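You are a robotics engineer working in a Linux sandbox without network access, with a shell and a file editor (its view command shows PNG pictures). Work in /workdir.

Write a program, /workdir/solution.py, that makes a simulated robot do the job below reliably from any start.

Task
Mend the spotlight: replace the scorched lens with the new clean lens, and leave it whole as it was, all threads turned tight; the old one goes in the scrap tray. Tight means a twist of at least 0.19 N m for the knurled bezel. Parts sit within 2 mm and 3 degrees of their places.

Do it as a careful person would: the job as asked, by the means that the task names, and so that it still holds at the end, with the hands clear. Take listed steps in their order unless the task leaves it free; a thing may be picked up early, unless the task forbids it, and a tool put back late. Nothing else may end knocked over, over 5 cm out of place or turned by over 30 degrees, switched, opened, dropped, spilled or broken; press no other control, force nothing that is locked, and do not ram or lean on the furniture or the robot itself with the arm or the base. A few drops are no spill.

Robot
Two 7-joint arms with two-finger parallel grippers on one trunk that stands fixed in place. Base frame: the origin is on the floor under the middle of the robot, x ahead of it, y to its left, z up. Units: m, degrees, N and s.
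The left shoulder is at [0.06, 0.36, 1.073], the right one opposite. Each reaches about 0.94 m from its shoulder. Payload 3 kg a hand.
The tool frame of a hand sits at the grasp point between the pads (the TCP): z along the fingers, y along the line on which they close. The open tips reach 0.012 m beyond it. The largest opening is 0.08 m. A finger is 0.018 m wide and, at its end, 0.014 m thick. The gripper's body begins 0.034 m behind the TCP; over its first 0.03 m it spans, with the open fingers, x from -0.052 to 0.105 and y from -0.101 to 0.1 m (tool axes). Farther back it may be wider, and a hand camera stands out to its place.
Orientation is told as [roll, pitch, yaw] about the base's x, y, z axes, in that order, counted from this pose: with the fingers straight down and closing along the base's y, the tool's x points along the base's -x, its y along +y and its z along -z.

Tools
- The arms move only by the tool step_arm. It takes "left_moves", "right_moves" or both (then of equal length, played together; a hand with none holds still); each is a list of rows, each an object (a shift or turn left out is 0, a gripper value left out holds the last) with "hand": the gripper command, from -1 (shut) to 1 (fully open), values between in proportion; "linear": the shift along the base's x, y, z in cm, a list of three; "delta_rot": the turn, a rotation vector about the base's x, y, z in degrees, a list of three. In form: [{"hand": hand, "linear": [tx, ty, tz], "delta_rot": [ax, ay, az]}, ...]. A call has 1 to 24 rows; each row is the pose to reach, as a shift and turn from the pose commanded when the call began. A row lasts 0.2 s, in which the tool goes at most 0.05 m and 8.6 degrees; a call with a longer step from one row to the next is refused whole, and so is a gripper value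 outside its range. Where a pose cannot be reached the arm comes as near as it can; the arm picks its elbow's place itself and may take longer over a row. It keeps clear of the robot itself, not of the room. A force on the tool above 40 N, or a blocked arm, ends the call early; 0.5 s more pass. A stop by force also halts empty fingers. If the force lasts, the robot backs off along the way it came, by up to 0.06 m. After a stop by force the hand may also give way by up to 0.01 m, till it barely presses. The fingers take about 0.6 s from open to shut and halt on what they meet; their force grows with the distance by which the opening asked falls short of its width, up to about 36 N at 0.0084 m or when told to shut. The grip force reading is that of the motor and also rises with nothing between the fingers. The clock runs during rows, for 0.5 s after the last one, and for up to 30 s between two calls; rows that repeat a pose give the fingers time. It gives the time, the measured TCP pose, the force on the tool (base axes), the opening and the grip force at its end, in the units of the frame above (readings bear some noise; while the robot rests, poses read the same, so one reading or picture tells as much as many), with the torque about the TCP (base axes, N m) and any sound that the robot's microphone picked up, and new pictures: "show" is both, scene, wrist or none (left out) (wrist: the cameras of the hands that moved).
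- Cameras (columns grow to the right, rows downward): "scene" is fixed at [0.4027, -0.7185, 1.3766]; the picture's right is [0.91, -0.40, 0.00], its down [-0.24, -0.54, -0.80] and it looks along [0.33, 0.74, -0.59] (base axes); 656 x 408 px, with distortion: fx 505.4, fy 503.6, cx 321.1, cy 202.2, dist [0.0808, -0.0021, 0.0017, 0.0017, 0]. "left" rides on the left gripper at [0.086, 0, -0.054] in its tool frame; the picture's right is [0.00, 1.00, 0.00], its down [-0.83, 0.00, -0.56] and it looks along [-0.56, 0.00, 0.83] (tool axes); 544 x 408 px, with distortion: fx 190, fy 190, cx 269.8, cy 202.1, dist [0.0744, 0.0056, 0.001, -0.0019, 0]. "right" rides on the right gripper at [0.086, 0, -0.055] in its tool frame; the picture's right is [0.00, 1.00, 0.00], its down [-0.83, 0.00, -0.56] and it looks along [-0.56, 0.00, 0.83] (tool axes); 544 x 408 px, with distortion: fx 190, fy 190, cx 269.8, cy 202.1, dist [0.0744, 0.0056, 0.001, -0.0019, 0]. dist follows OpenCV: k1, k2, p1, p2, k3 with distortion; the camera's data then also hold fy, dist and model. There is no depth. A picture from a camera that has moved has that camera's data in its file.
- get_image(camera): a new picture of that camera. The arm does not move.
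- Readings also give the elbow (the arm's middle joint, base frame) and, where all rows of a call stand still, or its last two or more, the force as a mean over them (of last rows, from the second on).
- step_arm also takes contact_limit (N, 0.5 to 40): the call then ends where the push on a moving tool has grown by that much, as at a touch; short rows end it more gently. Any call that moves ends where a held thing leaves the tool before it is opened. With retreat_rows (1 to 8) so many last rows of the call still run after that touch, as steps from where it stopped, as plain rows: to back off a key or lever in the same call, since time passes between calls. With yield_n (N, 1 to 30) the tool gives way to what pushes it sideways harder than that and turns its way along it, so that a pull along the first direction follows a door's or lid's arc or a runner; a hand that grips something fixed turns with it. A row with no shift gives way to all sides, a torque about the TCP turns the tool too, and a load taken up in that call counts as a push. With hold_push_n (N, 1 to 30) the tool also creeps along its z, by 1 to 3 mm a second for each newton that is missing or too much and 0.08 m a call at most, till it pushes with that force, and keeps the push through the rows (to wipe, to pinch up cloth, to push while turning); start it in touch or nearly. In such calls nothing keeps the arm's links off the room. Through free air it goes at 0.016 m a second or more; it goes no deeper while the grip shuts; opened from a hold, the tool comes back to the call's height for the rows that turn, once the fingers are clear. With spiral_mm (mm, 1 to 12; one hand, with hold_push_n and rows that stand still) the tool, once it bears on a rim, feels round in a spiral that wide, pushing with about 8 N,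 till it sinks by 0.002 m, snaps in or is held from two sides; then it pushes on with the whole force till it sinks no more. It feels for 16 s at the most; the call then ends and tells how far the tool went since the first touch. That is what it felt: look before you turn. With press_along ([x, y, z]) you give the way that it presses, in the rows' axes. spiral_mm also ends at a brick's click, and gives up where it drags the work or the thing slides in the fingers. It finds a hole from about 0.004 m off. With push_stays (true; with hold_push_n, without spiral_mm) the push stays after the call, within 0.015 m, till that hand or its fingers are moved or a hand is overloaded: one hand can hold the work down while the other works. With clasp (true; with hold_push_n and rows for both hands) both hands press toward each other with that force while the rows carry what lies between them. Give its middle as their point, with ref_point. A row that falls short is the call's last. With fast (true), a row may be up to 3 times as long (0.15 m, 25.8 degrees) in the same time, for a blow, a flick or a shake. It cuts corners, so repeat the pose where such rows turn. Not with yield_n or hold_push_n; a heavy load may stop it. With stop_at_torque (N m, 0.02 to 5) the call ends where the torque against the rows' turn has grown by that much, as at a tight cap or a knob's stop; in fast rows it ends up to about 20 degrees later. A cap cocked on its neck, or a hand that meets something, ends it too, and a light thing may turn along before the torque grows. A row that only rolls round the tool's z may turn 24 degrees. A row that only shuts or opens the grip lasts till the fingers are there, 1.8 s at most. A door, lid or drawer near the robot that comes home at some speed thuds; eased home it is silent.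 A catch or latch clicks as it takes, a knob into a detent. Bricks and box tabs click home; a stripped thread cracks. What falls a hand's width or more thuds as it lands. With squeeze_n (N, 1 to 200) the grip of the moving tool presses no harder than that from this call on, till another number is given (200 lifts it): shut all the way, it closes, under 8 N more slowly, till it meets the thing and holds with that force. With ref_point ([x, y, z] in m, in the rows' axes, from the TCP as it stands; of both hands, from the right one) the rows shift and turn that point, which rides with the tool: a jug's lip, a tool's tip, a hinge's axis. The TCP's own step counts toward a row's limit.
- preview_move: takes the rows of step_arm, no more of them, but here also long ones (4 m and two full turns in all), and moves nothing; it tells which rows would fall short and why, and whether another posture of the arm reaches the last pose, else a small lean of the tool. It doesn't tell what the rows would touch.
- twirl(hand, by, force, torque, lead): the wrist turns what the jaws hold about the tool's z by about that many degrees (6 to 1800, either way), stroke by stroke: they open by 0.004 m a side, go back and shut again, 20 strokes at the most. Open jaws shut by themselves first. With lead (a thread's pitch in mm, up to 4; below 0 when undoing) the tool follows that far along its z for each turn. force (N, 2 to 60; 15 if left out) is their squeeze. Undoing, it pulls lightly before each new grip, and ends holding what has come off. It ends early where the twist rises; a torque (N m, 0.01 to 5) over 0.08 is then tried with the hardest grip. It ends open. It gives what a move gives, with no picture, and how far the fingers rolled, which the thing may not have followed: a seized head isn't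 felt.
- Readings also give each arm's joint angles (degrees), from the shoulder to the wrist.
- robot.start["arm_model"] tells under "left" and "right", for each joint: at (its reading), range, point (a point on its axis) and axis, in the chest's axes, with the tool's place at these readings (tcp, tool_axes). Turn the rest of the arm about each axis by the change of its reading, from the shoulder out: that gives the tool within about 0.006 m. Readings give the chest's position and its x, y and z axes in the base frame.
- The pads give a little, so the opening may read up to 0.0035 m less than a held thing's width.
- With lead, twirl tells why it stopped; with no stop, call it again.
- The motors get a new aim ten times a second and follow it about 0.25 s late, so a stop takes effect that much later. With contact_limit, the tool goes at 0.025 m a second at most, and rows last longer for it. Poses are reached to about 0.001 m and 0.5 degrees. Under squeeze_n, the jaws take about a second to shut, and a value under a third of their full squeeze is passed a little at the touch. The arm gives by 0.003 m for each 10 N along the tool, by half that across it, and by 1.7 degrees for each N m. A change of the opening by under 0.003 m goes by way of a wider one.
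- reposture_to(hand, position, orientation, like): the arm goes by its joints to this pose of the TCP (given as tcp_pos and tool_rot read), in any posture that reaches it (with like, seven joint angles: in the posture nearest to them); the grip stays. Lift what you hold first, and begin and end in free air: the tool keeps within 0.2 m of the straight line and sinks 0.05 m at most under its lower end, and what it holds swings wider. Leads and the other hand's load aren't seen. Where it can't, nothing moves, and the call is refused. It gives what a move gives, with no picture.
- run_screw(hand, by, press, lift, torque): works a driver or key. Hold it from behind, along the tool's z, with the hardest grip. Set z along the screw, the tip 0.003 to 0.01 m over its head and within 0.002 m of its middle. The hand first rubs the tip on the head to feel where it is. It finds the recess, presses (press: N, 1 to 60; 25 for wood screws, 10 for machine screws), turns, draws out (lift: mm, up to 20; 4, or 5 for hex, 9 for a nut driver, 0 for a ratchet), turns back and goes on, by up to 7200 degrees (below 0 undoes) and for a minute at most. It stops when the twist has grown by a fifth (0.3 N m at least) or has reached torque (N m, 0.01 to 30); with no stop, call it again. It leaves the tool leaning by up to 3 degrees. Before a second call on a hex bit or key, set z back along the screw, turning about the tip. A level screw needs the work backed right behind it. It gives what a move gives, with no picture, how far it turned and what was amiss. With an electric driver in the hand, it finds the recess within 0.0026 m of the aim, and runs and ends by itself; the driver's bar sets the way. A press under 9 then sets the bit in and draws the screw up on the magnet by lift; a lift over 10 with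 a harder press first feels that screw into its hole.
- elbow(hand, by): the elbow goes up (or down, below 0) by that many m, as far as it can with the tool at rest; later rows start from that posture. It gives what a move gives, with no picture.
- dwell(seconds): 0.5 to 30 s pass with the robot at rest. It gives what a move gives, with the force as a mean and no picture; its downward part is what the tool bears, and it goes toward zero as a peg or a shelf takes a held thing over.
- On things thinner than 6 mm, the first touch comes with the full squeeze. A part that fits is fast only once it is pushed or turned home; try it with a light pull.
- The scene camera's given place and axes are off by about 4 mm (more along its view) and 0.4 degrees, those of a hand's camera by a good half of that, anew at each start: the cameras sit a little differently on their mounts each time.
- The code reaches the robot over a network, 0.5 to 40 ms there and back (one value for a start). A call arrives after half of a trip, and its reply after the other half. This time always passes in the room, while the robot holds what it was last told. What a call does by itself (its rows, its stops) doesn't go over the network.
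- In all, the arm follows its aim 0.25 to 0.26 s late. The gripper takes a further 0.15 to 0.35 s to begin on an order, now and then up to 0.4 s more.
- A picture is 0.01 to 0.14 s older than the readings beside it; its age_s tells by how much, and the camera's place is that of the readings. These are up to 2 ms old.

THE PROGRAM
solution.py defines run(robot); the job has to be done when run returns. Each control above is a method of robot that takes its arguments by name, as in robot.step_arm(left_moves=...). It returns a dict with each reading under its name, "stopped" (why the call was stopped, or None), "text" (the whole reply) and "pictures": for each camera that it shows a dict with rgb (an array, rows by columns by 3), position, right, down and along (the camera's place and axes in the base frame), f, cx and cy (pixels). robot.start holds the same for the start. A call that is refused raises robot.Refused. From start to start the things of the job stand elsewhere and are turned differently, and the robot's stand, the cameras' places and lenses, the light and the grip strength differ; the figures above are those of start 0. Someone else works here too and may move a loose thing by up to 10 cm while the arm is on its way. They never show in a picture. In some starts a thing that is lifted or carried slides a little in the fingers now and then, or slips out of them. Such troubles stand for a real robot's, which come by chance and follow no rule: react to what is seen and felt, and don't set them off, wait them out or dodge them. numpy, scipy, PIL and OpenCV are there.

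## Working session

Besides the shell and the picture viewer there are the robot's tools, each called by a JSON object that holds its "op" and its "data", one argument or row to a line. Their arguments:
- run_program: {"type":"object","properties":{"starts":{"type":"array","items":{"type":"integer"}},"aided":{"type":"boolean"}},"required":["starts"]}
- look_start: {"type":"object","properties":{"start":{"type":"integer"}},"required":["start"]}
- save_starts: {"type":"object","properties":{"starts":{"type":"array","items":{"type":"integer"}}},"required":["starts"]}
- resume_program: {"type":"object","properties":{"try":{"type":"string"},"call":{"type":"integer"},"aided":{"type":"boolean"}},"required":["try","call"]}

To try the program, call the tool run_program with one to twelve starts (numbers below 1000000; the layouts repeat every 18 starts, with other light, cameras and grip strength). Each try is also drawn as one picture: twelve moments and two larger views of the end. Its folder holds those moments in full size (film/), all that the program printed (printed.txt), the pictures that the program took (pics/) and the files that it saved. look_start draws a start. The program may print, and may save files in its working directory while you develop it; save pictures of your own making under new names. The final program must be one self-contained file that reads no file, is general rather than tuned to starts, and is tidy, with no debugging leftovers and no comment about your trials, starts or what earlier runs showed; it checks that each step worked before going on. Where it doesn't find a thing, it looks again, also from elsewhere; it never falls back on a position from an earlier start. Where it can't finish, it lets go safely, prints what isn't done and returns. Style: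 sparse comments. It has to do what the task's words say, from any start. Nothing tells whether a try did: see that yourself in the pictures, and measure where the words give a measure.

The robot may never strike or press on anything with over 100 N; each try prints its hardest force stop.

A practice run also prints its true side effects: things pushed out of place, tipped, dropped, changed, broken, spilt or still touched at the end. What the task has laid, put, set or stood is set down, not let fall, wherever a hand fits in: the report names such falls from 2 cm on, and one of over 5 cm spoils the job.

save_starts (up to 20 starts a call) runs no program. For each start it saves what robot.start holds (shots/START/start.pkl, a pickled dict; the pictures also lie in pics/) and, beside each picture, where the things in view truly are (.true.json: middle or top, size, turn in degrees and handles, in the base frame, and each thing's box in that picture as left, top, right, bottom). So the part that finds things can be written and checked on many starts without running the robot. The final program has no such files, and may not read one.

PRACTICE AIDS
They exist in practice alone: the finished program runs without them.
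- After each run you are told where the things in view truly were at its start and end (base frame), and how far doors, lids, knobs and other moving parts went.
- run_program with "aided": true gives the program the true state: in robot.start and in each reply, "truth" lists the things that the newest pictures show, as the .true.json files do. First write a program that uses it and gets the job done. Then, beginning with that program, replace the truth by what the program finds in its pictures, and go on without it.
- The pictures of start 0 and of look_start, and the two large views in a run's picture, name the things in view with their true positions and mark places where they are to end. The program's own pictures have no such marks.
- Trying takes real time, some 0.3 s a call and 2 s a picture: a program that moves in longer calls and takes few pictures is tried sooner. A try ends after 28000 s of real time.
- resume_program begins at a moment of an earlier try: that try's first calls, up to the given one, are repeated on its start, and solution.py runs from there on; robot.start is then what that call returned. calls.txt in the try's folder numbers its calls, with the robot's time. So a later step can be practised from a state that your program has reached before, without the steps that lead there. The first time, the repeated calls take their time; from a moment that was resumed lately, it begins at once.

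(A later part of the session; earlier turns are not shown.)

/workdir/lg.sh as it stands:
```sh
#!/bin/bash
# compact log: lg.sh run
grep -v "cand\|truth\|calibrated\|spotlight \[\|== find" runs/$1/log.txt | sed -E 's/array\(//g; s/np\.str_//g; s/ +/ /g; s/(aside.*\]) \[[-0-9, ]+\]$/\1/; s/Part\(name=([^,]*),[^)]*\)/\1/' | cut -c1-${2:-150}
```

{"op": "run_program", "data": {
  "starts": [72,73,74,75,76,77,78,79,80],
  "aided": true
}}

```text
start 72: the program ran to its end; ended at 352 s after 248 calls; force stops 0; side effects: none; picture: runs/027_start72/film.png
truly, at the start (base frame, m): clean lens middle [0.786, 0.0, 0.749], turned 145.0 degrees; knurled bezel middle [0.765, -0.11, 0.825], turned -90.0 degrees; scorched lens middle [0.765, -0.11, 0.827], turned -90.0 degrees; scrap top [0.66, -0.25, 0.744], turned -91.0 degrees; glow paint jar middle [0.67, 0.28, 0.767], turned -90.0 degrees; yellow plug middle [0.629, -0.402, 0.746], turned -90.0 degrees; red plug middle [0.585, -0.459, 0.746], turned -90.0 degrees; blue plug middle [0.673, -0.414, 0.746], turned -90.0 degrees; red tape gun middle [0.734, 0.156, 0.769], turned 2.0 degrees; scrap tray middle [0.66, -0.25, 0.752], turned -91.0 degrees; green plug middle [0.717, -0.452, 0.746], turned -90.0 degrees; cobweb pack middle [0.77, 0.28, 0.758], turned -2.0 degrees; wall kit carton right bottom flap middle [0.63, 0.42, 0.744], turned to -0.0 degrees (shut 90.0, open 0.0)
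truly, at the end (base frame, m): clean lens middle [0.766, -0.109, 0.827], turned 99.0 degrees; knurled bezel middle [0.765, -0.11, 0.825], turned -143.0 degrees; scorched lens middle [0.661, -0.253, 0.753], turned -89.0 degrees; scrap top [0.66, -0.25, 0.744], turned -91.0 degrees; red plug middle [0.585, -0.459, 0.746], turned -90.0 degrees; wall kit carton back bottom flap middle [0.626, 0.45, 0.751], turned to 0.0 degrees (shut 90.0, open 0.0); wall kit carton right bottom flap middle [0.63, 0.42, 0.744], turned to -0.0 degrees (shut 90.0, open 0.0); yellow plug middle [0.629, -0.402, 0.746], turned -90.0 degrees; blue plug middle [0.673, -0.414, 0.746], turned -90.0 degrees; wall kit carton front bottom flap middle [0.626, 0.6, 0.742], turned to 0.0 degrees (shut 90.0, open 0.0); wall kit carton left bottom flap middle [0.63, 0.63, 0.748], turned to 0.0 degrees (shut 90.0, open 0.0); glow paint jar middle [0.67, 0.28, 0.767], turned -90.0 degrees; wall kit carton back wall middle [0.715, 0.45, 0.751], turned to 178.0 degrees (shut 90.0, open 0.0); wall kit carton right wall middle [0.715, 0.42, 0.744], turned to 2.0 degrees (shut 90.0, open 0.0); green plug middle [0.717, -0.452, 0.746], turned -90.0 degrees; scrap tray middle [0.66, -0.25, 0.752], turned -91.0 degrees
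truly, parts that move: wall kit carton right bottom flap turns from 90 (shut) to 0 (open) degrees: -0 at the start, -0 to -0 on the way, -0 at the end; wall kit carton right wall turns from 90 (shut) to 0 (open) degrees: 2 at the start, 2 to 2 on the way, 2 at the end; wall kit carton back bottom flap turns from 90 (shut) to 0 (open) degrees: 0 at the start, 0 to 0 on the way, 0 at the end; wall kit carton back wall turns from 90 (shut) to 0 (open) degrees: 178 at the start, 178 to 178 on the way, 178 at the end; wall kit carton front bottom flap turns from 90 (shut) to 0 (open) degrees: 0 at the start, 0 to 0 on the way, 0 at the end; wall kit carton left bottom flap turns from 90 (shut) to 0 (open) degrees: 0 at the start, 0 to 0 on the way, 0 at the end; wall kit carton right top flap turns from 90 (shut) to 0 (open) degrees: -0 at the start, -0 to -0 on the way, -0 at the end
Done: the clean lens is in, the bezel is tight and the scorched lens is in the tray.

start 73: the program ran to its end; ended at 294 s after 219 calls; force stops 0; side effects: none; picture: runs/027_start73/film.png
truly, at the start (base frame, m): clean lens middle [0.701, -0.041, 0.749], turned 137.0 degrees; knurled bezel middle [0.815, -0.11, 0.825], turned -90.0 degrees; scorched lens middle [0.815, -0.11, 0.827], turned -90.0 degrees; scrap top [0.72, -0.211, 0.744], turned -119.0 degrees; glow paint jar middle [0.72, 0.28, 0.767], turned -90.0 degrees; red tape gun middle [0.784, 0.156, 0.769], turned 2.0 degrees; cobweb pack middle [0.82, 0.28, 0.758], turned -2.0 degrees; wall kit carton right bottom flap middle [0.68, 0.42, 0.744], turned to -0.0 degrees (shut 90.0, open 0.0); red plug middle [0.635, -0.459, 0.746], turned -90.0 degrees; yellow plug middle [0.679, -0.402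, 0.746], turned -90.0 degrees; wall kit carton right wall middle [0.765, 0.42, 0.744], turned to 2.0 degrees (shut 90.0, open 0.0); wall kit carton back bottom flap middle [0.676, 0.45, 0.751], turned to 0.0 degrees (shut 90.0, open 0.0); wall kit carton back wall middle [0.765, 0.45, 0.751], turned to 178.0 degrees (shut 90.0, open 0.0); marking tape roll middle [0.92, 0.28, 0.752], turned 0.0 degrees; scrap tray middle [0.72, -0.211, 0.752], turned -119.0 degrees; blue plug middle [0.723, -0.414, 0.746], turned -90.0 degrees
truly, at the end (base frame, m): clean lens middle [0.815, -0.109, 0.827], turned 137.0 degrees; knurled bezel middle [0.815, -0.11, 0.825], turned -81.0 degrees; scorched lens middle [0.721, -0.212, 0.753], turned -86.0 degrees; scrap top [0.72, -0.211, 0.744], turned -119.0 degrees; red plug middle [0.635, -0.459, 0.746], turned -90.0 degrees; wall kit carton back bottom flap middle [0.676, 0.45, 0.751], turned to 0.0 degrees (shut 90.0, open 0.0); yellow plug middle [0.679, -0.402, 0.746], turned -90.0 degrees; wall kit carton right bottom flap middle [0.68, 0.42, 0.744], turned to -0.0 degrees (shut 90.0, open 0.0); blue plug middle [0.723, -0.414, 0.746], turned -90.0 degrees; wall kit carton front bottom flap middle [0.676, 0.6, 0.742], turned to 0.0 degrees (shut 90.0, open 0.0); wall kit carton left bottom flap middle [0.68, 0.63, 0.748], turned to 0.0 degrees (shut 90.0, open 0.0); glow paint jar middle [0.72, 0.28, 0.767], turned -90.0 degrees
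truly, parts that move: wall kit carton right bottom flap turns from 90 (shut) to 0 (open) degrees: -0 at the start, -0 to -0 on the way, -0 at the end; wall kit carton right wall turns from 90 (shut) to 0 (open) degrees: 2 at the start, 2 to 2 on the way, 2 at the end; wall kit carton back bottom flap turns from 90 (shut) to 0 (open) degrees: 0 at the start, 0 to 0 on the way, 0 at the end; wall kit carton back wall turns from 90 (shut) to 0 (open) degrees: 178 at the start, 178 to 178 on the way, 178 at the end; wall kit carton front bottom flap turns from 90 (shut) to 0 (open) degrees: 0 at the start, 0 to 0 on the way, 0 at the end; wall kit carton left bottom flap turns from 90 (shut) to 0 (open) degrees: 0 at the start, 0 to 0 on the way, 0 at the end; wall kit carton right top flap turns from 90 (shut) to 0 (open) degrees: -0 at the start, -0 to -0 on the way, -0 at the end
Done: the clean lens is in, the bezel is tight and the scorched lens is in the tray.

start 74: the program ran to its end; ended at 313 s after 224 calls; force stops 0; side effects: none; picture: runs/027_start74/film.png
truly, at the start (base frame, m): clean lens middle [0.699, -0.059, 0.749], turned 51.0 degrees; knurled bezel middle [0.765, 0.09, 0.825], turned -90.0 degrees; scorched lens middle [0.765, 0.09, 0.827], turned -90.0 degrees; scrap top [0.64, 0.078, 0.744], turned -167.0 degrees; yellow plug middle [0.629, -0.202, 0.746], turned -90.0 degrees; red plug middle [0.585, -0.259, 0.746], turned -90.0 degrees; blue plug middle [0.673, -0.214, 0.746], turned -90.0 degrees; glow paint jar middle [0.67, 0.48, 0.767], turned -90.0 degrees; red tape gun middle [0.734, 0.356, 0.769], turned 2.0 degrees; green plug middle [0.717, -0.252, 0.746], turned -90.0 degrees; cobweb pack middle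 [0.77, 0.48, 0.758], turned -2.0 degrees; scrap tray middle [0.64, 0.078, 0.752], turned -167.0 degrees; wall kit carton right bottom flap middle [0.63, 0.62, 0.744], turned to -0.0 degrees (shut 90.0, open 0.0); wall kit carton back bottom flap middle [0.626, 0.65, 0.751], turned to 0.0 degrees (shut 90.0, open 0.0); wall kit carton right wall middle [0.715, 0.62, 0.744], turned to 2.0 degrees (shut 90.0, open 0.0); marking tape roll middle [0.87, 0.48, 0.752], turned 0.0 degrees
truly, at the end (base frame, m): clean lens middle [0.764, 0.09, 0.827], turned 51.0 degrees; knurled bezel middle [0.765, 0.09, 0.825], turned -81.0 degrees; scorched lens middle [0.641, 0.077, 0.753], turned -65.0 degrees; scrap top [0.64, 0.078, 0.744], turned -167.0 degrees; glow paint jar middle [0.67, 0.48, 0.767], turned -90.0 degrees; red plug middle [0.585, -0.259, 0.746], turned -90.0 degrees; wall kit carton back bottom flap middle [0.626, 0.65, 0.751], turned to 0.0 degrees (shut 90.0, open 0.0); yellow plug middle [0.629, -0.202, 0.746], turned -90.0 degrees; red tape gun middle [0.734, 0.356, 0.769], turned 2.0 degrees
truly, parts that move: wall kit carton right bottom flap turns from 90 (shut) to 0 (open) degrees: -0 at the start, -0 to -0 on the way, -0 at the end; wall kit carton back bottom flap turns from 90 (shut) to 0 (open) degrees: 0 at the start, 0 to 0 on the way, 0 at the end; wall kit carton right wall turns from 90 (shut) to 0 (open) degrees: 2 at the start, 2 to 2 on the way, 2 at the end; wall kit carton back wall turns from 90 (shut) to 0 (open) degrees: 178 at the start, 178 to 178 on the way, 178 at the end
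Done: the clean lens is in, the bezel is tight and the scorched lens is in the tray.

start 75: the program ran to its end; ended at 339 s after 232 calls; force stops 0; side effects: none; picture: runs/027_start75/film.png
truly, at the start (base frame, m): clean lens middle [0.668, 0.138, 0.749], turned 85.0 degrees; knurled bezel middle [0.765, -0.01, 0.825], turned -90.0 degrees; scorched lens middle [0.765, -0.01, 0.827], turned -90.0 degrees; scrap top [0.669, -0.17, 0.744], turned -70.0 degrees; glow paint jar middle [0.67, 0.38, 0.767], turned -90.0 degrees; red tape gun middle [0.734, 0.256, 0.769], turned 2.0 degrees; red plug middle [0.585, -0.359, 0.746], turned -90.0 degrees; yellow plug middle [0.629, -0.302, 0.746], turned -90.0 degrees; scrap tray middle [0.669, -0.17, 0.752], turned -70.0 degrees; blue plug middle [0.673, -0.314, 0.746], turned -90.0 degrees; cobweb pack middle [0.77, 0.38, 0.758], turned -2.0 degrees; green plug middle [0.717, -0.352, 0.746], turned -90.0 degrees
truly, at the end (base frame, m): clean lens middle [0.765, -0.01, 0.827], turned 34.0 degrees; knurled bezel middle [0.765, -0.01, 0.825], turned -29.0 degrees; scorched lens middle [0.673, -0.171, 0.753], turned -49.0 degrees; scrap top [0.669, -0.17, 0.744], turned -70.0 degrees; red plug middle [0.585, -0.359, 0.746], turned -90.0 degrees; wall kit carton back bottom flap middle [0.626, 0.55, 0.751], turned to 0.0 degrees (shut 90.0, open 0.0); wall kit carton right bottom flap middle [0.63, 0.52, 0.744], turned to -0.0 degrees (shut 90.0, open 0.0); glow paint jar middle [0.67, 0.38, 0.767], turned -90.0 degrees; yellow plug middle [0.629, -0.302, 0.746], turned -90.0 degrees; blue plug middle [0.673, -0.314, 0.746], turned -90.0 degrees; wall kit carton right wall middle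 [0.715, 0.52, 0.744], turned to 2.0 degrees (shut 90.0, open 0.0); wall kit carton back wall middle [0.715, 0.55, 0.751], turned to 178.0 degrees (shut 90.0, open 0.0); green plug middle [0.717, -0.352, 0.746], turned -90.0 degrees
truly, parts that move: wall kit carton right bottom flap turns from 90 (shut) to 0 (open) degrees: -0 at the start, -0 to -0 on the way, -0 at the end; wall kit carton right wall turns from 90 (shut) to 0 (open) degrees: 2 at the start, 2 to 2 on the way, 2 at the end; wall kit carton back bottom flap turns from 90 (shut) to 0 (open) degrees: 0 at the start, 0 to 0 on the way, 0 at the end; wall kit carton back wall turns from 90 (shut) to 0 (open) degrees: 178 at the start, 178 to 178 on the way, 178 at the end; wall kit carton right top flap turns from 90 (shut) to 0 (open) degrees: -0 at the start, -0 to -0 on the way, -0 at the end; wall kit carton back top flap turns from 90 (shut) to 0 (open) degrees: 0 at the start, 0 to 0 on the way, 0 at the end
Done: the clean lens is in, the bezel is tight and the scorched lens is in the tray.

start 76: the program ran to its end; ended at 333 s after 223 calls; force stops 0; side effects: none; picture: runs/027_start76/film.png
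truly, at the start (base frame, m): clean lens middle [0.878, 0.083, 0.749], turned -73.0 degrees; knurled bezel middle [0.765, -0.01, 0.825], turned -90.0 degrees; scorched lens middle [0.765, -0.01, 0.827], turned -90.0 degrees; scrap top [0.691, -0.176, 0.744], turned -96.0 degrees; glow paint jar middle [0.67, 0.38, 0.767], turned -90.0 degrees; red tape gun middle [0.734, 0.256, 0.769], turned 2.0 degrees; red plug middle [0.585, -0.359, 0.746], turned -90.0 degrees; yellow plug middle [0.629, -0.302, 0.746], turned -90.0 degrees; cobweb pack middle [0.77, 0.38, 0.758], turned -2.0 degrees; blue plug middle [0.673, -0.314, 0.746], turned -90.0 degrees; scrap tray middle [0.691, -0.176, 0.752], turned -96.0 degrees
truly, at the end (base frame, m): clean lens middle [0.766, -0.01, 0.827], turned -68.0 degrees; knurled bezel middle [0.765, -0.01, 0.825], turned 8.0 degrees; scorched lens middle [0.693, -0.181, 0.753], turned -80.0 degrees; scrap top [0.691, -0.176, 0.744], turned -96.0 degrees; red plug middle [0.585, -0.359, 0.746], turned -90.0 degrees; wall kit carton back bottom flap middle [0.626, 0.55, 0.751], turned to 0.0 degrees (shut 90.0, open 0.0); wall kit carton right bottom flap middle [0.63, 0.52, 0.744], turned to -0.0 degrees (shut 90.0, open 0.0); glow paint jar middle [0.67, 0.38, 0.767], turned -90.0 degrees; yellow plug middle [0.629, -0.302, 0.746], turned -90.0 degrees; blue plug middle [0.673, -0.314, 0.746], turned -90.0 degrees; wall kit carton right wall middle [0.715, 0.52, 0.744], turned to 2.0 degrees (shut 90.0, open 0.0); wall kit carton back wall middle [0.715, 0.55, 0.751], turned to 178.0 degrees (shut 90.0, open 0.0); green plug middle [0.717, -0.352, 0.746], turned -90.0 degrees; wall kit carton front bottom flap middle [0.626,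 0.7, 0.742], turned to 0.0 degrees (shut 90.0, open 0.0)
truly, parts that move: wall kit carton right bottom flap turns from 90 (shut) to 0 (open) degrees: -0 at the start, -0 to -0 on the way, -0 at the end; wall kit carton right wall turns from 90 (shut) to 0 (open) degrees: 2 at the start, 2 to 2 on the way, 2 at the end; wall kit carton back bottom flap turns from 90 (shut) to 0 (open) degrees: 0 at the start, 0 to 0 on the way, 0 at the end; wall kit carton back wall turns from 90 (shut) to 0 (open) degrees: 178 at the start, 178 to 178 on the way, 178 at the end; wall kit carton right top flap turns from 90 (shut) to 0 (open) degrees: -0 at the start, -0 to -0 on the way, -0 at the end; wall kit carton front bottom flap turns from 90 (shut) to 0 (open) degrees: 0 at the start, 0 to 0 on the way, 0 at the end
Done: the clean lens is in, the bezel is tight and the scorched lens is in the tray.

start 77: the program ran to its end; ended at 321 s after 218 calls; force stops 0; side effects: none; picture: runs/027_start77/film.png
truly, at the start (base frame, m): clean lens middle [0.819, -0.035, 0.749], turned 7.0 degrees; knurled bezel middle [0.765, 0.09, 0.825], turned -90.0 degrees; scorched lens middle [0.765, 0.09, 0.827], turned -90.0 degrees; scrap top [0.633, 0.095, 0.744], turned 27.0 degrees; yellow plug middle [0.629, -0.202, 0.746], turned -90.0 degrees; blue plug middle [0.673, -0.214, 0.746], turned -90.0 degrees; red plug middle [0.585, -0.259, 0.746], turned -90.0 degrees; green plug middle [0.717, -0.252, 0.746], turned -90.0 degrees; glow paint jar middle [0.67, 0.48, 0.767], turned -90.0 degrees; red tape gun middle [0.734, 0.356, 0.769], turned 2.0 degrees; scrap tray middle [0.633, 0.095, 0.752], turned 27.0 degrees; cobweb pack middle [0.77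, 0.48, 0.758], turned -2.0 degrees; wall kit carton right bottom flap middle [0.63, 0.62, 0.744], turned to -0.0 degrees (shut 90.0, open 0.0)
truly, at the end (base frame, m): clean lens middle [0.765, 0.09, 0.827], turned 65.0 degrees; knurled bezel middle [0.765, 0.09, 0.825], turned 31.0 degrees; scorched lens middle [0.633, 0.094, 0.753], turned -94.0 degrees; scrap top [0.633, 0.095, 0.744], turned 27.0 degrees; red plug middle [0.585, -0.259, 0.746], turned -90.0 degrees; yellow plug middle [0.629, -0.202, 0.746], turned -90.0 degrees
truly, parts that move: wall kit carton right bottom flap turns from 90 (shut) to 0 (open) degrees: -0 at the start, -0 to -0 on the way, -0 at the end; wall kit carton back wall turns from 90 (shut) to 0 (open) degrees: 178 at the start, 178 to 178 on the way, 178 at the end
Done: the clean lens is in, the bezel is tight and the scorched lens is in the tray.

start 78: the program ran to its end; ended at 303 s after 218 calls; force stops 0; side effects: none; picture: runs/027_start78/film.png
truly, at the start (base frame, m): clean lens middle [0.735, -0.131, 0.749], turned -161.0 degrees; knurled bezel middle [0.765, -0.01, 0.825], turned -90.0 degrees; scorched lens middle [0.765, -0.01, 0.827], turned -90.0 degrees; scrap top [0.669, 0.058, 0.744], turned 158.0 degrees; yellow plug middle [0.629, -0.302, 0.746], turned -90.0 degrees; blue plug middle [0.673, -0.314, 0.746], turned -90.0 degrees; red plug middle [0.585, -0.359, 0.746], turned -90.0 degrees; green plug middle [0.717, -0.352, 0.746], turned -90.0 degrees; glow paint jar middle [0.67, 0.38, 0.767], turned -90.0 degrees; scrap tray middle [0.669, 0.058, 0.752], turned 158.0 degrees; red tape gun middle [0.734, 0.256, 0.769], turned 2.0 degrees
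truly, at the end (base frame, m): clean lens middle [0.765, -0.01, 0.827], turned -161.0 degrees; knurled bezel middle [0.765, -0.01, 0.825], turned 9.0 degrees; scorched lens middle [0.673, 0.057, 0.753], turned -82.0 degrees; scrap top [0.669, 0.058, 0.744], turned 158.0 degrees; red plug middle [0.585, -0.359, 0.746], turned -90.0 degrees; wall kit carton back bottom flap middle [0.626, 0.55, 0.751], turned to 0.0 degrees (shut 90.0, open 0.0); wall kit carton right bottom flap middle [0.63, 0.52, 0.744], turned to -0.0 degrees (shut 90.0, open 0.0); glow paint jar middle [0.67, 0.38, 0.767], turned -90.0 degrees; yellow plug middle [0.629, -0.302, 0.746], turned -90.0 degrees; blue plug middle [0.673, -0.314, 0.746], turned -90.0 degrees; wall kit carton right wall middle [0.715, 0.52, 0.744], turned to 2.0 degrees (shut 90.0, open 0.0); wall kit carton back wall middle [0.715, 0.55, 0.751], turned to 178.0 degrees (shut 90.0, open 0.0); green plug middle [0.717, -0.352, 0.746], turned -90.0 degrees
truly, parts that move: wall kit carton right bottom flap turns from 90 (shut) to 0 (open) degrees: -0 at the start, -0 to -0 on the way, -0 at the end; wall kit carton right wall turns from 90 (shut) to 0 (open) degrees: 2 at the start, 2 to 2 on the way, 2 at the end; wall kit carton back bottom flap turns from 90 (shut) to 0 (open) degrees: 0 at the start, 0 to 0 on the way, 0 at the end; wall kit carton back wall turns from 90 (shut) to 0 (open) degrees: 178 at the start, 178 to 178 on the way, 178 at the end
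Done: the clean lens is in, the bezel is tight and the scorched lens is in the tray.

start 79: the program ran to its end; ended at 318 s after 234 calls; force stops 0; side effects: none; picture: runs/027_start79/film.png
truly, at the start (base frame, m): clean lens middle [0.662, 0.055, 0.749], turned 75.0 degrees; knurled bezel middle [0.765, 0.09, 0.825], turned -90.0 degrees; scorched lens middle [0.765, 0.09, 0.827], turned -90.0 degrees; scrap top [0.707, -0.058, 0.744], turned -92.0 degrees; red plug middle [0.585, -0.259, 0.746], turned -90.0 degrees; blue plug middle [0.673, -0.214, 0.746], turned -90.0 degrees; yellow plug middle [0.629, -0.202, 0.746], turned -90.0 degrees; green plug middle [0.717, -0.252, 0.746], turned -90.0 degrees; scrap tray middle [0.707, -0.058, 0.752], turned -92.0 degrees; glow paint jar middle [0.67, 0.48, 0.767], turned -90.0 degrees; red tape gun middle [0.734, 0.356, 0.769], turned 2.0 degrees
truly, at the end (base frame, m): clean lens middle [0.764, 0.09, 0.827], turned 79.0 degrees; knurled bezel middle [0.765, 0.09, 0.825], turned -71.0 degrees; scorched lens middle [0.708, -0.057, 0.753], turned -92.0 degrees; scrap top [0.707, -0.058, 0.744], turned -92.0 degrees; red plug middle [0.585, -0.259, 0.746], turned -90.0 degrees; yellow plug middle [0.629, -0.202, 0.746], turned -90.0 degrees
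truly, parts that move: wall kit carton right bottom flap turns from 90 (shut) to 0 (open) degrees: -0 at the start, -0 to -0 on the way, -0 at the end
Done: the clean lens is in, the bezel is tight and the scorched lens is in the tray.

start 80: the program ran to its end; ended at 284 s after 205 calls; force stops 0; side effects: none; picture: runs/027_start80/film.png
truly, at the start (base frame, m): clean lens middle [0.712, 0.087, 0.749], turned -4.0 degrees; knurled bezel middle [0.765, -0.01, 0.825], turned -90.0 degrees; scorched lens middle [0.765, -0.01, 0.827], turned -90.0 degrees; scrap top [0.653, -0.132, 0.744], turned -86.0 degrees; scrap tray middle [0.653, -0.132, 0.752], turned -86.0 degrees; yellow plug middle [0.629, -0.302, 0.746], turned -90.0 degrees; red plug middle [0.585, -0.359, 0.746], turned -90.0 degrees; blue plug middle [0.673, -0.314, 0.746], turned -90.0 degrees; glow paint jar middle [0.67, 0.38, 0.767], turned -90.0 degrees; red tape gun middle [0.734, 0.256, 0.769], turned 2.0 degrees; green plug middle [0.717, -0.352, 0.746], turned -90.0 degrees
truly, at the end (base frame, m): clean lens middle [0.765, -0.01, 0.827], turned -4.0 degrees; knurled bezel middle [0.765, -0.01, 0.825], turned -29.0 degrees; scorched lens middle [0.652, -0.133, 0.753], turned -125.0 degrees; scrap top [0.653, -0.132, 0.744], turned -86.0 degrees; red plug middle [0.585, -0.359, 0.746], turned -90.0 degrees; wall kit carton back bottom flap middle [0.626, 0.55, 0.751], turned to 0.0 degrees (shut 90.0, open 0.0); wall kit carton right bottom flap middle [0.63, 0.52, 0.744], turned to -0.0 degrees (shut 90.0, open 0.0); glow paint jar middle [0.67, 0.38, 0.767], turned -90.0 degrees; yellow plug middle [0.629, -0.302, 0.746], turned -90.0 degrees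; blue plug middle [0.673, -0.314, 0.746], turned -90.0 degrees; wall kit carton right wall middle [0.715, 0.52, 0.744], turned to 2.0 degrees (shut 90.0, open 0.0); wall kit carton back wall middle [0.715, 0.55, 0.751], turned to 178.0 degrees (shut 90.0, open 0.0); green plug middle [0.717, -0.352, 0.746], turned -90.0 degrees; wall kit carton front bottom flap middle [0.626, 0.7, 0.742], turned to 0.0 degrees (shut 90.0, open 0.0)
truly, parts that move: wall kit carton right bottom flap turns from 90 (shut) to 0 (open) degrees: -0 at the start, -0 to -0 on the way, -0 at the end; wall kit carton right wall turns from 90 (shut) to 0 (open) degrees: 2 at the start, 2 to 2 on the way, 2 at the end; wall kit carton back bottom flap turns from 90 (shut) to 0 (open) degrees: 0 at the start, 0 to 0 on the way, 0 at the end; wall kit carton back wall turns from 90 (shut) to 0 (open) degrees: 178 at the start, 178 to 178 on the way, 178 at the end; wall kit carton front bottom flap turns from 90 (shut) to 0 (open) degrees: 0 at the start, 0 to 0 on the way, 0 at the end; wall kit carton right top flap turns from 90 (shut) to 0 (open) degrees: -0 at the start, -0 to -0 on the way, -0 at the end
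Done: the clean lens is in, the bezel is tight and the scorched lens is in the tray.
```

```bash
cd /workdir && ls && ./lg.sh 027 200 | head -150
```

```text
base1.py
build.py
data.py
dump.py
ed.py
hm.py
keep
lg.sh
lib0.py
mk.py
mont.py
pics
runs
shots
solution.py
src
start0
t1.py
t10.py
t11.py
t12.py
t13.py
t14.py
t15.py
t16.py
t17.py
t18.py
t19.py
t2.py
t20.py
t3.py
t4.py
t5.py
t6.py
t7.py
t8.py
t9.py
tl.py
tl2.py
tmp
vis0.py
x_drop.py
x_flip.py
x_inject.py
```

```bash
cd /workdir && cat build.py && wc -l src/*.py && cat src/a_head.py src/b_view.py src/c_find.py
```

```text
import sys,glob
mode=sys.argv[1] if len(sys.argv)>1 else 'dbg'
s=''.join(open(f).read() for f in sorted(glob.glob('src/[a-f]_*.py')))
if mode=='final': s=''.join(l for l in s.splitlines(True) if '#DBG' not in l)
else:
    s+=open('src/z_dbg.py').read()
    for f in sys.argv[2:]: s+='\n'+open(f).read()
open('solution.py','w').write(s); compile(s,'solution.py','exec'); print(len(s.splitlines()),'lines')
  105 src/a_head.py
  114 src/b_view.py
  171 src/c_find.py
  144 src/d_hand.py
  107 src/e_bench.py
  547 src/f_job.py
   17 src/z_dbg.py
 1205 total
"""Mends the spotlight: bezel off, scorched lens into the tray, clean lens in, bezel on and tight."""
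import itertools
from collections import namedtuple

import cv2
import numpy as np
from scipy import ndimage
from scipy.optimize import least_squares
from scipy.spatial.transform import Rotation

# Round parts: outer radius and height of the side, radius and rise of the circle on the top face,
# and from the middle down to the foot and up to the TCP of a hand that holds it.
Part = namedtuple("Part", "name radius height inner rise foot grip")
BEZEL = Part("bezel", 0.0285, 0.025, 0.017, 0.0, 0.0125, 0.004)
OLD = Part("scorched lens", 0.0204, 0.0146, 0.0153, 0.003, 0.0087, 0.011)
NEW = OLD._replace(name="clean lens")
TRAY = np.array([0.10, 0.12, 0.024])
TRAY_FLOOR = 0.004

# Heights on the spotlight, above the bench.
TOP, SEAT, RIM = 0.0974, 0.078, 0.0836
TRANSIT = 0.135

PITCH, THREAD, STROKE = 0.002, 1080, 240
TWIST = 0.38
SQUEEZE = 25
TIPS = 0.0125
REACH = 0.717
LEANS = (0, 12, -12, 22, -22, 30, -28, 38, 45)
SWEEP = (-28, 48)
CLASH = 100

UP = np.array([0.0, 0.0, 1.0])
CELL = 0.0025
GRID = np.stack(np.meshgrid(np.arange(0.3, 1.15, CELL), np.arange(-0.55, 0.55, CELL), indexing="ij"), -1)


def at(p, z):
    return np.array([p[0], p[1], z], float)


def unit(v):
    return v / (np.linalg.norm(v, axis=-1, keepdims=True) + 1e-12)


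def apart(p, q):
    return float(np.hypot(p[0] - q[0], p[1] - q[1]))


def cell(points):
    cells = np.round((points[..., :2] - GRID[0, 0]) / CELL).astype(int)
    return tuple(np.clip(cells, 0, np.array(GRID.shape[:2]) - 1).T)


def frame(rpy):
    return Rotation.from_euler("xyz", rpy, degrees=True).as_matrix() @ np.diag([-1.0, 1.0, -1.0])


def tilt(axis):
    return round(np.degrees(np.arccos(np.clip(axis[2], -1, 1))))


def depth(part, degrees):
    """From the middle of a part tilted by so much down to its lowest point."""
    return part.radius * abs(np.sin(np.radians(degrees))) + part.foot * abs(np.cos(np.radians(degrees)))


def rim(axis, count):
    """Unit vectors round each axis, and the tangents that go with them."""
    u = unit(np.cross(axis, [0.13, 0.07, 0.0] + UP * (np.abs(axis[..., 2:]) < 0.8)))
    v = np.cross(axis, u)
    t = np.linspace(0, 2 * np.pi, count, endpoint=False)[:, None]
    u, v = u[..., None, :], v[..., None, :]
    return np.cos(t) * u + np.sin(t) * v, np.cos(t) * v - np.sin(t) * u


def drum(radius, half_height):
    ring = rim(UP, 16)[0] * radius
    return np.vstack([ring - UP * half_height, ring + UP * half_height])


def block(*spans, gap=0.014):
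    sides = [np.linspace(low, high, int(np.ceil((high - low) / gap)) + 1) for low, high in spans]
    return np.array(list(itertools.product(*sides)))


GRIPPER = np.vstack([block((-0.03, 0.03), (-0.101, 0.101), (-0.1, -0.034)),
                     block((-0.052, -0.03), (-0.03, 0.03), (-0.1, -0.045)),
                     block((0.03, 0.111), (-0.016, 0.016), (-0.085, -0.048)),
                     block((-0.045, 0.045), (-0.045, 0.045), (-0.25, -0.1), gap=0.03)])


def hand_points(opening):
    finger = np.vstack([block((-0.009, 0.009), (0.0, 0.014), (-0.006, 0.012), gap=0.007),
                        block((-0.009, 0.009), (0.006, 0.027), (-0.034, -0.018), gap=0.008)]) + [0, opening / 2, 0]
    return np.vstack([GRIPPER, finger, finger * [1, -1, 1]])


class Hitch(Exception):
    """A step did not work out; it may be tried again."""


class Slipped(Hitch):
    """The held part has left the fingers."""


def tones(rgb):
    """Redness, blueness and brightness on a log scale."""
    log = np.log(cv2.GaussianBlur(rgb.astype(np.float32), (0, 0), 0.8) + 8)
    return np.dstack([log[..., 0] - log[..., 1], log[..., 2] - log[..., 1], log[..., 1]])


def wood_hue(rgb):
    """The bench's hue in this camera; the gripper's grey along the picture's foot gives the colour cast."""
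    hues = tones(rgb)[..., :2]
    hue = np.median(hues[-35:], (0, 1)) + [0.06, -0.2]
    near = (np.abs(hues - hue) < [0.035, 0.06]).all(-1)
    return np.median(hues[near], 0) if near.sum() > 500 else hue


def sample(image, pixels):
    flat = pixels.reshape(-1, pixels.shape[-2], 2).astype(np.float32)
    return cv2.remap(image, flat, None, cv2.INTER_LINEAR).reshape(pixels.shape[:-1] + image.shape[2:])


class View:
    """A hand camera's picture, its colours sorted by how they differ from the bench's."""

    def __init__(self, picture, hue, tcp, axes, opening, load=None):
        self.given = np.array(picture["position"]), np.array([picture[k] for k in ("right", "down", "along")])
        self.focal = np.array([picture["f"], picture.get("fy", picture["f"])])
        self.middle = np.array([picture["cx"], picture["cy"]])
        self.dist = picture.get("dist", [0] * 5)
        self.shape = picture["rgb"].shape[:2]
        self.tcp, self.axes = tcp, axes
        self.correct(np.zeros(6))

        clear = np.ones(self.shape, bool)
        clear[int(0.85 * self.shape[0]):] = False
        finger = ((0.004, 0.011), (0.015, 0.011), (0.004, -0.006), (0.035, -0.02), (0.012, -0.04), (0.05, -0.04))
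        for side in (-1, 1):
            corners = [(x, side * (opening / 2 + y), z) for x in (-0.01, 0.01) for y, z in finger]
            clear &= ~self.hull(tcp + corners @ axes.T)
        self.clear = clear.astype(np.float32)
        if load:
            clear &= ~self.hull(tcp + (drum(load.radius + 0.003, load.foot + 0.003) + UP * load.grip) @ axes.T)

        tone = tones(picture["rgb"])
        red, blue, light = tone[..., 0] - hue[0], tone[..., 1] - hue[1], tone[..., 2]
        woody = (np.abs(red) < 0.035) & (np.abs(blue) < 0.075)
        light = light - np.median(light[woody] if woody.sum() > 500 else light)
        masks = {
            "seen": True,
            "bare": woody & (light > -0.75) | (red < -0.15) & (blue > 0.33),
            "dark": (light < -0.5) & (blue > 0.1),
            "tray": (red > 0.07) & (red < 0.33) & (blue < -0.42),
            BEZEL: (blue > 0.1) & (blue < 0.34) & (np.abs(red + 0.06) < 0.07) & (light > -0.85),
            NEW: (red < -0.22) & (blue < 0.05) & (blue > red),
            OLD: (red > -0.04) & (red < 0.25) & (blue < -0.04) & (blue > -0.42) & (light < -0.3) & (light > -1.5),
        }
        self.masks = {key: (mask & clear).astype(np.float32) for key, mask in masks.items()}
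        self.light = light
        self.slopes = [cv2.Sobel(tone * np.float32([2, 2, 1]), cv2.CV_32F, 1 - k, k, scale=1 / 8) for k in (0, 1)]

    def correct(self, error):
        place, axes = self.given
        self.place = place + error[:3] @ axes
        self.turn = Rotation.from_rotvec(error[3:]).as_matrix() @ axes

    def project(self, points):
        q = (points - self.place) @ self.turn.T
        ahead = np.maximum(q[..., 2], 1e-3)
        x, y = q[..., 0] / ahead, q[..., 1] / ahead
        k1, k2, p1, p2, k3 = self.dist
        r = x * x + y * y
        gain = 1 + r * (k1 + r * (k2 + r * k3))
        bent = np.stack([x * gain + 2 * p1 * x * y + p2 * (r + 2 * x * x),
                         y * gain + p1 * (r + 2 * y * y) + 2 * p2 * x * y], -1)
        return np.clip(bent * self.focal + self.middle, -5000, 5000)

    def hull(self, points):
        pixels = self.project(points).round().astype(np.int32)
        return cv2.fillConvexPoly(np.zeros(self.shape, np.uint8), cv2.convexHull(pixels), 1) > 0

    def plan_view(self, z, *keys):
        """The masks as they would look from above if all they show lay at height z."""
        pixels = self.project(np.dstack([GRID, np.full(GRID.shape[:2], z)]))
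        return [sample(self.masks[key], pixels) for key in keys]

    def edges(self, points, along):
        """How clearly the picture has an edge along the given ways at these points, and which of them it shows."""
        pixels = self.project(points)
        way = unit(self.project(points + 1e-4 * along) - pixels)
        gx, gy = (sample(slope, pixels) for slope in self.slopes)
        across = np.linalg.norm(gx * way[..., 1:] - gy * way[..., :1], axis=-1)
        lengthwise = np.linalg.norm(gx * way[..., :1] + gy * way[..., 1:], axis=-1)
        return (across - lengthwise) / (across + lengthwise + 0.06), sample(self.clear, pixels)

    def outline(self, part, centres, axes):
        """How well the edges in the picture follow the part's outline, for each of the poses."""
        out, along = rim(axes, 40)
        centres, axes = centres[:, None], axes[:, None]
        sight = self.place - centres
        above = (sight * axes).sum(-1)
        facing = (sight * out).sum(-1) > part.radius
        half = part.height / 2
        lines = [(part.radius * out + half * axes, along, facing | (above > half)),
                 (part.radius * out - half * axes, along, facing | (above < -half))]
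        if part.inner:
            lines.append((part.inner * out + (half + part.rise) * axes, along, above > half + part.rise + 0 * facing))
        aside = sight - above[..., None] * axes
        cos = np.minimum(1, part.radius / (np.linalg.norm(aside, axis=-1, keepdims=True) + 1e-9))
        heights = np.linspace(-0.8, 0.8, 10)[:, None] * half * axes
        for side in (-1, 1):
            flank = cos * unit(aside) + side * np.sqrt(1 - cos ** 2) * np.cross(axes, unit(aside))
            lines.append((part.radius * flank + heights, axes + 0 * heights, (cos + 0 * heights)[..., 0] < 0.6))
        offsets, along, shown = (np.concatenate(column, 1) for column in zip(*lines))
        marks, clear = self.edges(centres + offsets, along)
        return (shown * clear * marks).sum(-1) / np.maximum((shown * clear).sum(-1), 70)

Pose = namedtuple("Pose", "centre axis score")


class Tray(namedtuple("Tray", "centre turn")):
    def beyond(self, points):
        """How far the points lie outside the rim; below 0 inside."""
        x, y = points[..., 0] - self.centre[0], points[..., 1] - self.centre[1]
        cos, sin = np.cos(self.turn), np.sin(self.turn)
        return np.maximum(np.abs(x * cos + y * sin) - TRAY[0] / 2, np.abs(y * cos - x * sin) - TRAY[1] / 2)


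def fit(views, part, centre, axis, shifts, leans=()):
    """The pose that fits the edges best. Shifts of the centre and leans of the axis are (step, steps each way)."""
    steps = np.array([np.r_[step, 0, 0, 0] for step, _ in shifts] + [np.r_[0, 0, 0, step] for step, _ in leans])
    ranges = [range(-count, count + 1) for _, count in (*shifts, *leans)]
    best = np.r_[centre, axis]
    for _ in range(8):
        poses = best + np.array(list(itertools.product(*ranges))) @ steps
        poses[:, 3:] = unit(poses[:, 3:])
        scores = np.concatenate([np.mean([view.outline(part, some[:, :3], some[:, 3:]) for view in views], 0)
                                 for some in np.array_split(poses, len(poses) // 2000 + 1)])
        best = poses[scores.argmax()]
        steps = steps * 0.7
        ranges = [range(-2, 3) if len(steps) < 4 else range(-1, 2)] * len(steps)
    return Pose(best[:3], best[3:], float(scores.max()))


def level(count):
    return [(step, count) for step in np.eye(3)[:2] * 0.001]


def fit_fallen(views, part, p, floor):
    """The pose of a part near p that may lie flat, lean on something or stand on its edge; the axis has no sign."""
    part, seeds = part._replace(inner=0), []
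    shifts = block((-0.02, 0.02), (-0.02, 0.02), (0, 0), gap=0.0025)
    for lean, count in ((0, 1), (18, 10), (38, 16), (62, 20), (90, 24)):
        for heading in np.linspace(0, 180 if lean == 90 else 360, count, endpoint=False):
            axis, centres = -frame([0, lean, heading])[:, 2], at(p, floor + depth(part, lean)) + shifts
            scores = np.mean([view.outline(part, centres, axis + 0 * centres) for view in views], 0)
            seeds.append(Pose(centres[scores.argmax()], axis, scores.max()))
    poses = [fit(views, part, seed.centre, seed.axis, [(step, 2) for step in np.eye(3) * [0.001, 0.001, 0.002]],
                 [(step, 1) for step in rim(seed.axis, 4)[0][:2] * 0.1])
             for seed in seeds[:1] + sorted(seeds, key=lambda seed: -seed.score)[:4]]
    return max(poses, key=lambda pose: pose.score)


def face_up(view, part, centre):
    """Whether the near side of the inner circle shows: the bezel's window as an edge, a lens's boss as a dark line."""
    out, along = rim(UP, 60)
    near = out @ unit(at(view.place - centre, 0)) > 0.3
    radii = part.inner + np.arange(-9, 5)[:, None, None] * 0.0005
    points = centre + radii * out[near] + UP * (part.height + part.rise) / 2
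    if part is BEZEL:
        return view.edges(points, along[near])[0][5:11].max(0).mean() > 0.45
    beyond = sample(view.light, view.project(points + 0.0025 * out[near]))
    light = sample(view.light, view.project(points))
    return (np.minimum(light[:-5], beyond[5:]) - light[5:]).max(0).mean() > 0.025


def disc(inner, outer):
    r = np.hypot(*np.mgrid[-20:21, -20:21]) * CELL
    kernel = ((r >= inner) & (r <= outer)).astype(np.float32)
    return kernel / kernel.sum()


def spread(image, kernel):
    return cv2.filter2D(image, -1, kernel, borderType=cv2.BORDER_CONSTANT)


def likeness(view, part, z):
    """For each cell of the grid, how much its colours look like the part with its middle at height z."""
    if part is BEZEL:
        own, bare = view.plan_view(z + part.height / 2, part, "bare")
        ring = disc(0.019, 0.026)
        return spread(own, ring - 0.5 * disc(0, 0.013) - 0.5 * disc(0.033, 0.04)) - spread(bare, ring)
    own, bare, grey = view.plan_view(z + part.height / 4, part, "bare", BEZEL)
    return (spread(own, disc(0, 0.021)) - spread(own + 0.6 * grey, disc(0.029, 0.037))
            - spread(bare * (1 - own), disc(0, 0.017)))


def blob(view, part, z):
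    """For each cell of the grid, how well it passes for a patch of the part's colour and size, however that lies."""
    return spread(view.plan_view(z, part)[0], disc(0, part.radius) - disc(part.radius + 0.01, part.radius + 0.02))


def peaks(scores, least, count):
    smooth = cv2.GaussianBlur(scores, (0, 0), 1.5)
    cells = np.argwhere((smooth == ndimage.maximum_filter(smooth, 13)) & (scores > least))
    return [(GRID[tuple(c)], float(scores[tuple(c)])) for c in sorted(cells, key=lambda c: -scores[tuple(c)])[:count]]


def find_spotlight(views):
    """The bezel's grey ring, in the same place in all views and with a dark foot below it."""
    found = []
    for z in np.arange(0.74, 0.95, 0.006):
        ring = np.mean([likeness(view, BEZEL, z - BEZEL.foot) for view in views], 0)
        foot = np.mean([np.subtract(*view.plan_view(z - TOP, "dark", "bare")) for view in views], 0)
        found += [(score, at(p, z)) for p, score in peaks(ring + 0.5 * spread(foot, disc(0, 0.04)), 0.5, 1)]
    if not found:
        return None
    top = max(found, key=lambda f: f[0])[1]
    pose = fit(views, BEZEL, top - UP * BEZEL.foot, UP, [(step, 4) for step in np.eye(3) * 0.0015])
    return pose.centre if pose.score > 0.4 else None


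def tray_marks(view, bench):
    """Where a picture shows yellow at the heights of both the tray's foot and its rim, and where bench at each."""
    foot, top = (view.plan_view(bench + z, "tray", "bare") for z in (0, TRAY[2]))
    steep = np.linalg.norm(GRID - view.place[:2], axis=-1) < 2.5 * (view.place[2] - bench - TRAY[2])
    return np.minimum(foot[0], top[0]) * steep, foot[1] * steep, top[1] * steep


def find_tray(views, bench):
    """Middle and turn of the yellow rectangle."""
    marks = [tray_marks(view, bench) for view in views]
    evidence = np.mean([yellow - np.maximum(*bare) for yellow, *bare in marks], 0)
    cells = np.dstack(np.mgrid[-40:41, -40:41]) * CELL
    best, tray = 0.75, None
    for turn in np.radians(np.arange(0, 180, 5)):
        beyond = Tray((0, 0), turn).beyond(cells)
        inside, band = beyond < 0, (beyond > 0.003) & (beyond < 0.018)
        scores = spread(evidence, np.float32(inside / inside.sum() - 0.6 * band / band.sum()))
        if scores.max() > best:
            best, tray = scores.max(), Tray(GRID[np.unravel_index(scores.argmax(), scores.shape)], turn)
    return tray


def tray_moved(view, tray, bench):
    yellow, _, bare = tray_marks(view, bench)
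    beyond = tray.beyond(GRID)
    return (bare[beyond < -0.008].sum() + yellow[(beyond > 0.008) & (beyond < 0.1)].sum()) * CELL ** 2 > 0.0005


def sighted(view, point, across, along):
    """Shifts across and along the line of sight."""
    ray = unit(point - view.place)
    side = unit(np.cross(ray, view.turn[1]))
    return [(side * 0.0008, across), (np.cross(ray, side) * 0.0008, across), (ray * 0.003, along)]


def calibrate(views, centre):
    """The camera's mounting error and the bezel's middle, from views all round it; its height is known."""
    error = np.zeros(6)
    for across, along in ((9, 3), (2, 1)):
        poses = [fit([view], BEZEL, centre, UP, sighted(view, centre, across, along)) for view in views]
        sights = [(view, view.turn @ (pose.centre - view.place)) for view, pose in zip(views, poses) if pose.score > 0.3]
        if len(sights) < 3:
            raise Hitch("the bezel is not seen clearly from close by")

        def misfit(x):
            result = [x[:3] / 0.0025, x[3:6] / 0.0045]
            for view, seen in sights:
                view.correct(x[:6])
                expected = view.turn @ (at(x[6:], centre[2]) - view.place)
                result += [(unit(expected) - unit(seen)) / 0.0015, [np.log(np.linalg.norm(expected) / np.linalg.norm(seen)) / 0.008]]
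            return np.concatenate(result)

        solved = least_squares(misfit, np.r_[error, centre[:2]], loss="soft_l1", x_scale=0.001)
        error, centre = solved.x[:6], at(solved.x[6:], centre[2])
        for view in views:
            view.correct(error)
    return error, centre


def in_hand(view, part):
    """Pose of a part between the fingers, where it can only slide along them and pivot."""
    x, y, z = view.axes.T
    centre = view.tcp + z * part.grip
    ray = unit(centre - view.place - y * (y @ (centre - view.place)))
    return fit([view], part, centre, -z, [(np.cross(ray, y) * 0.0009, 13), (ray * 0.003, 5)], [(x * 0.09, 7)])
```

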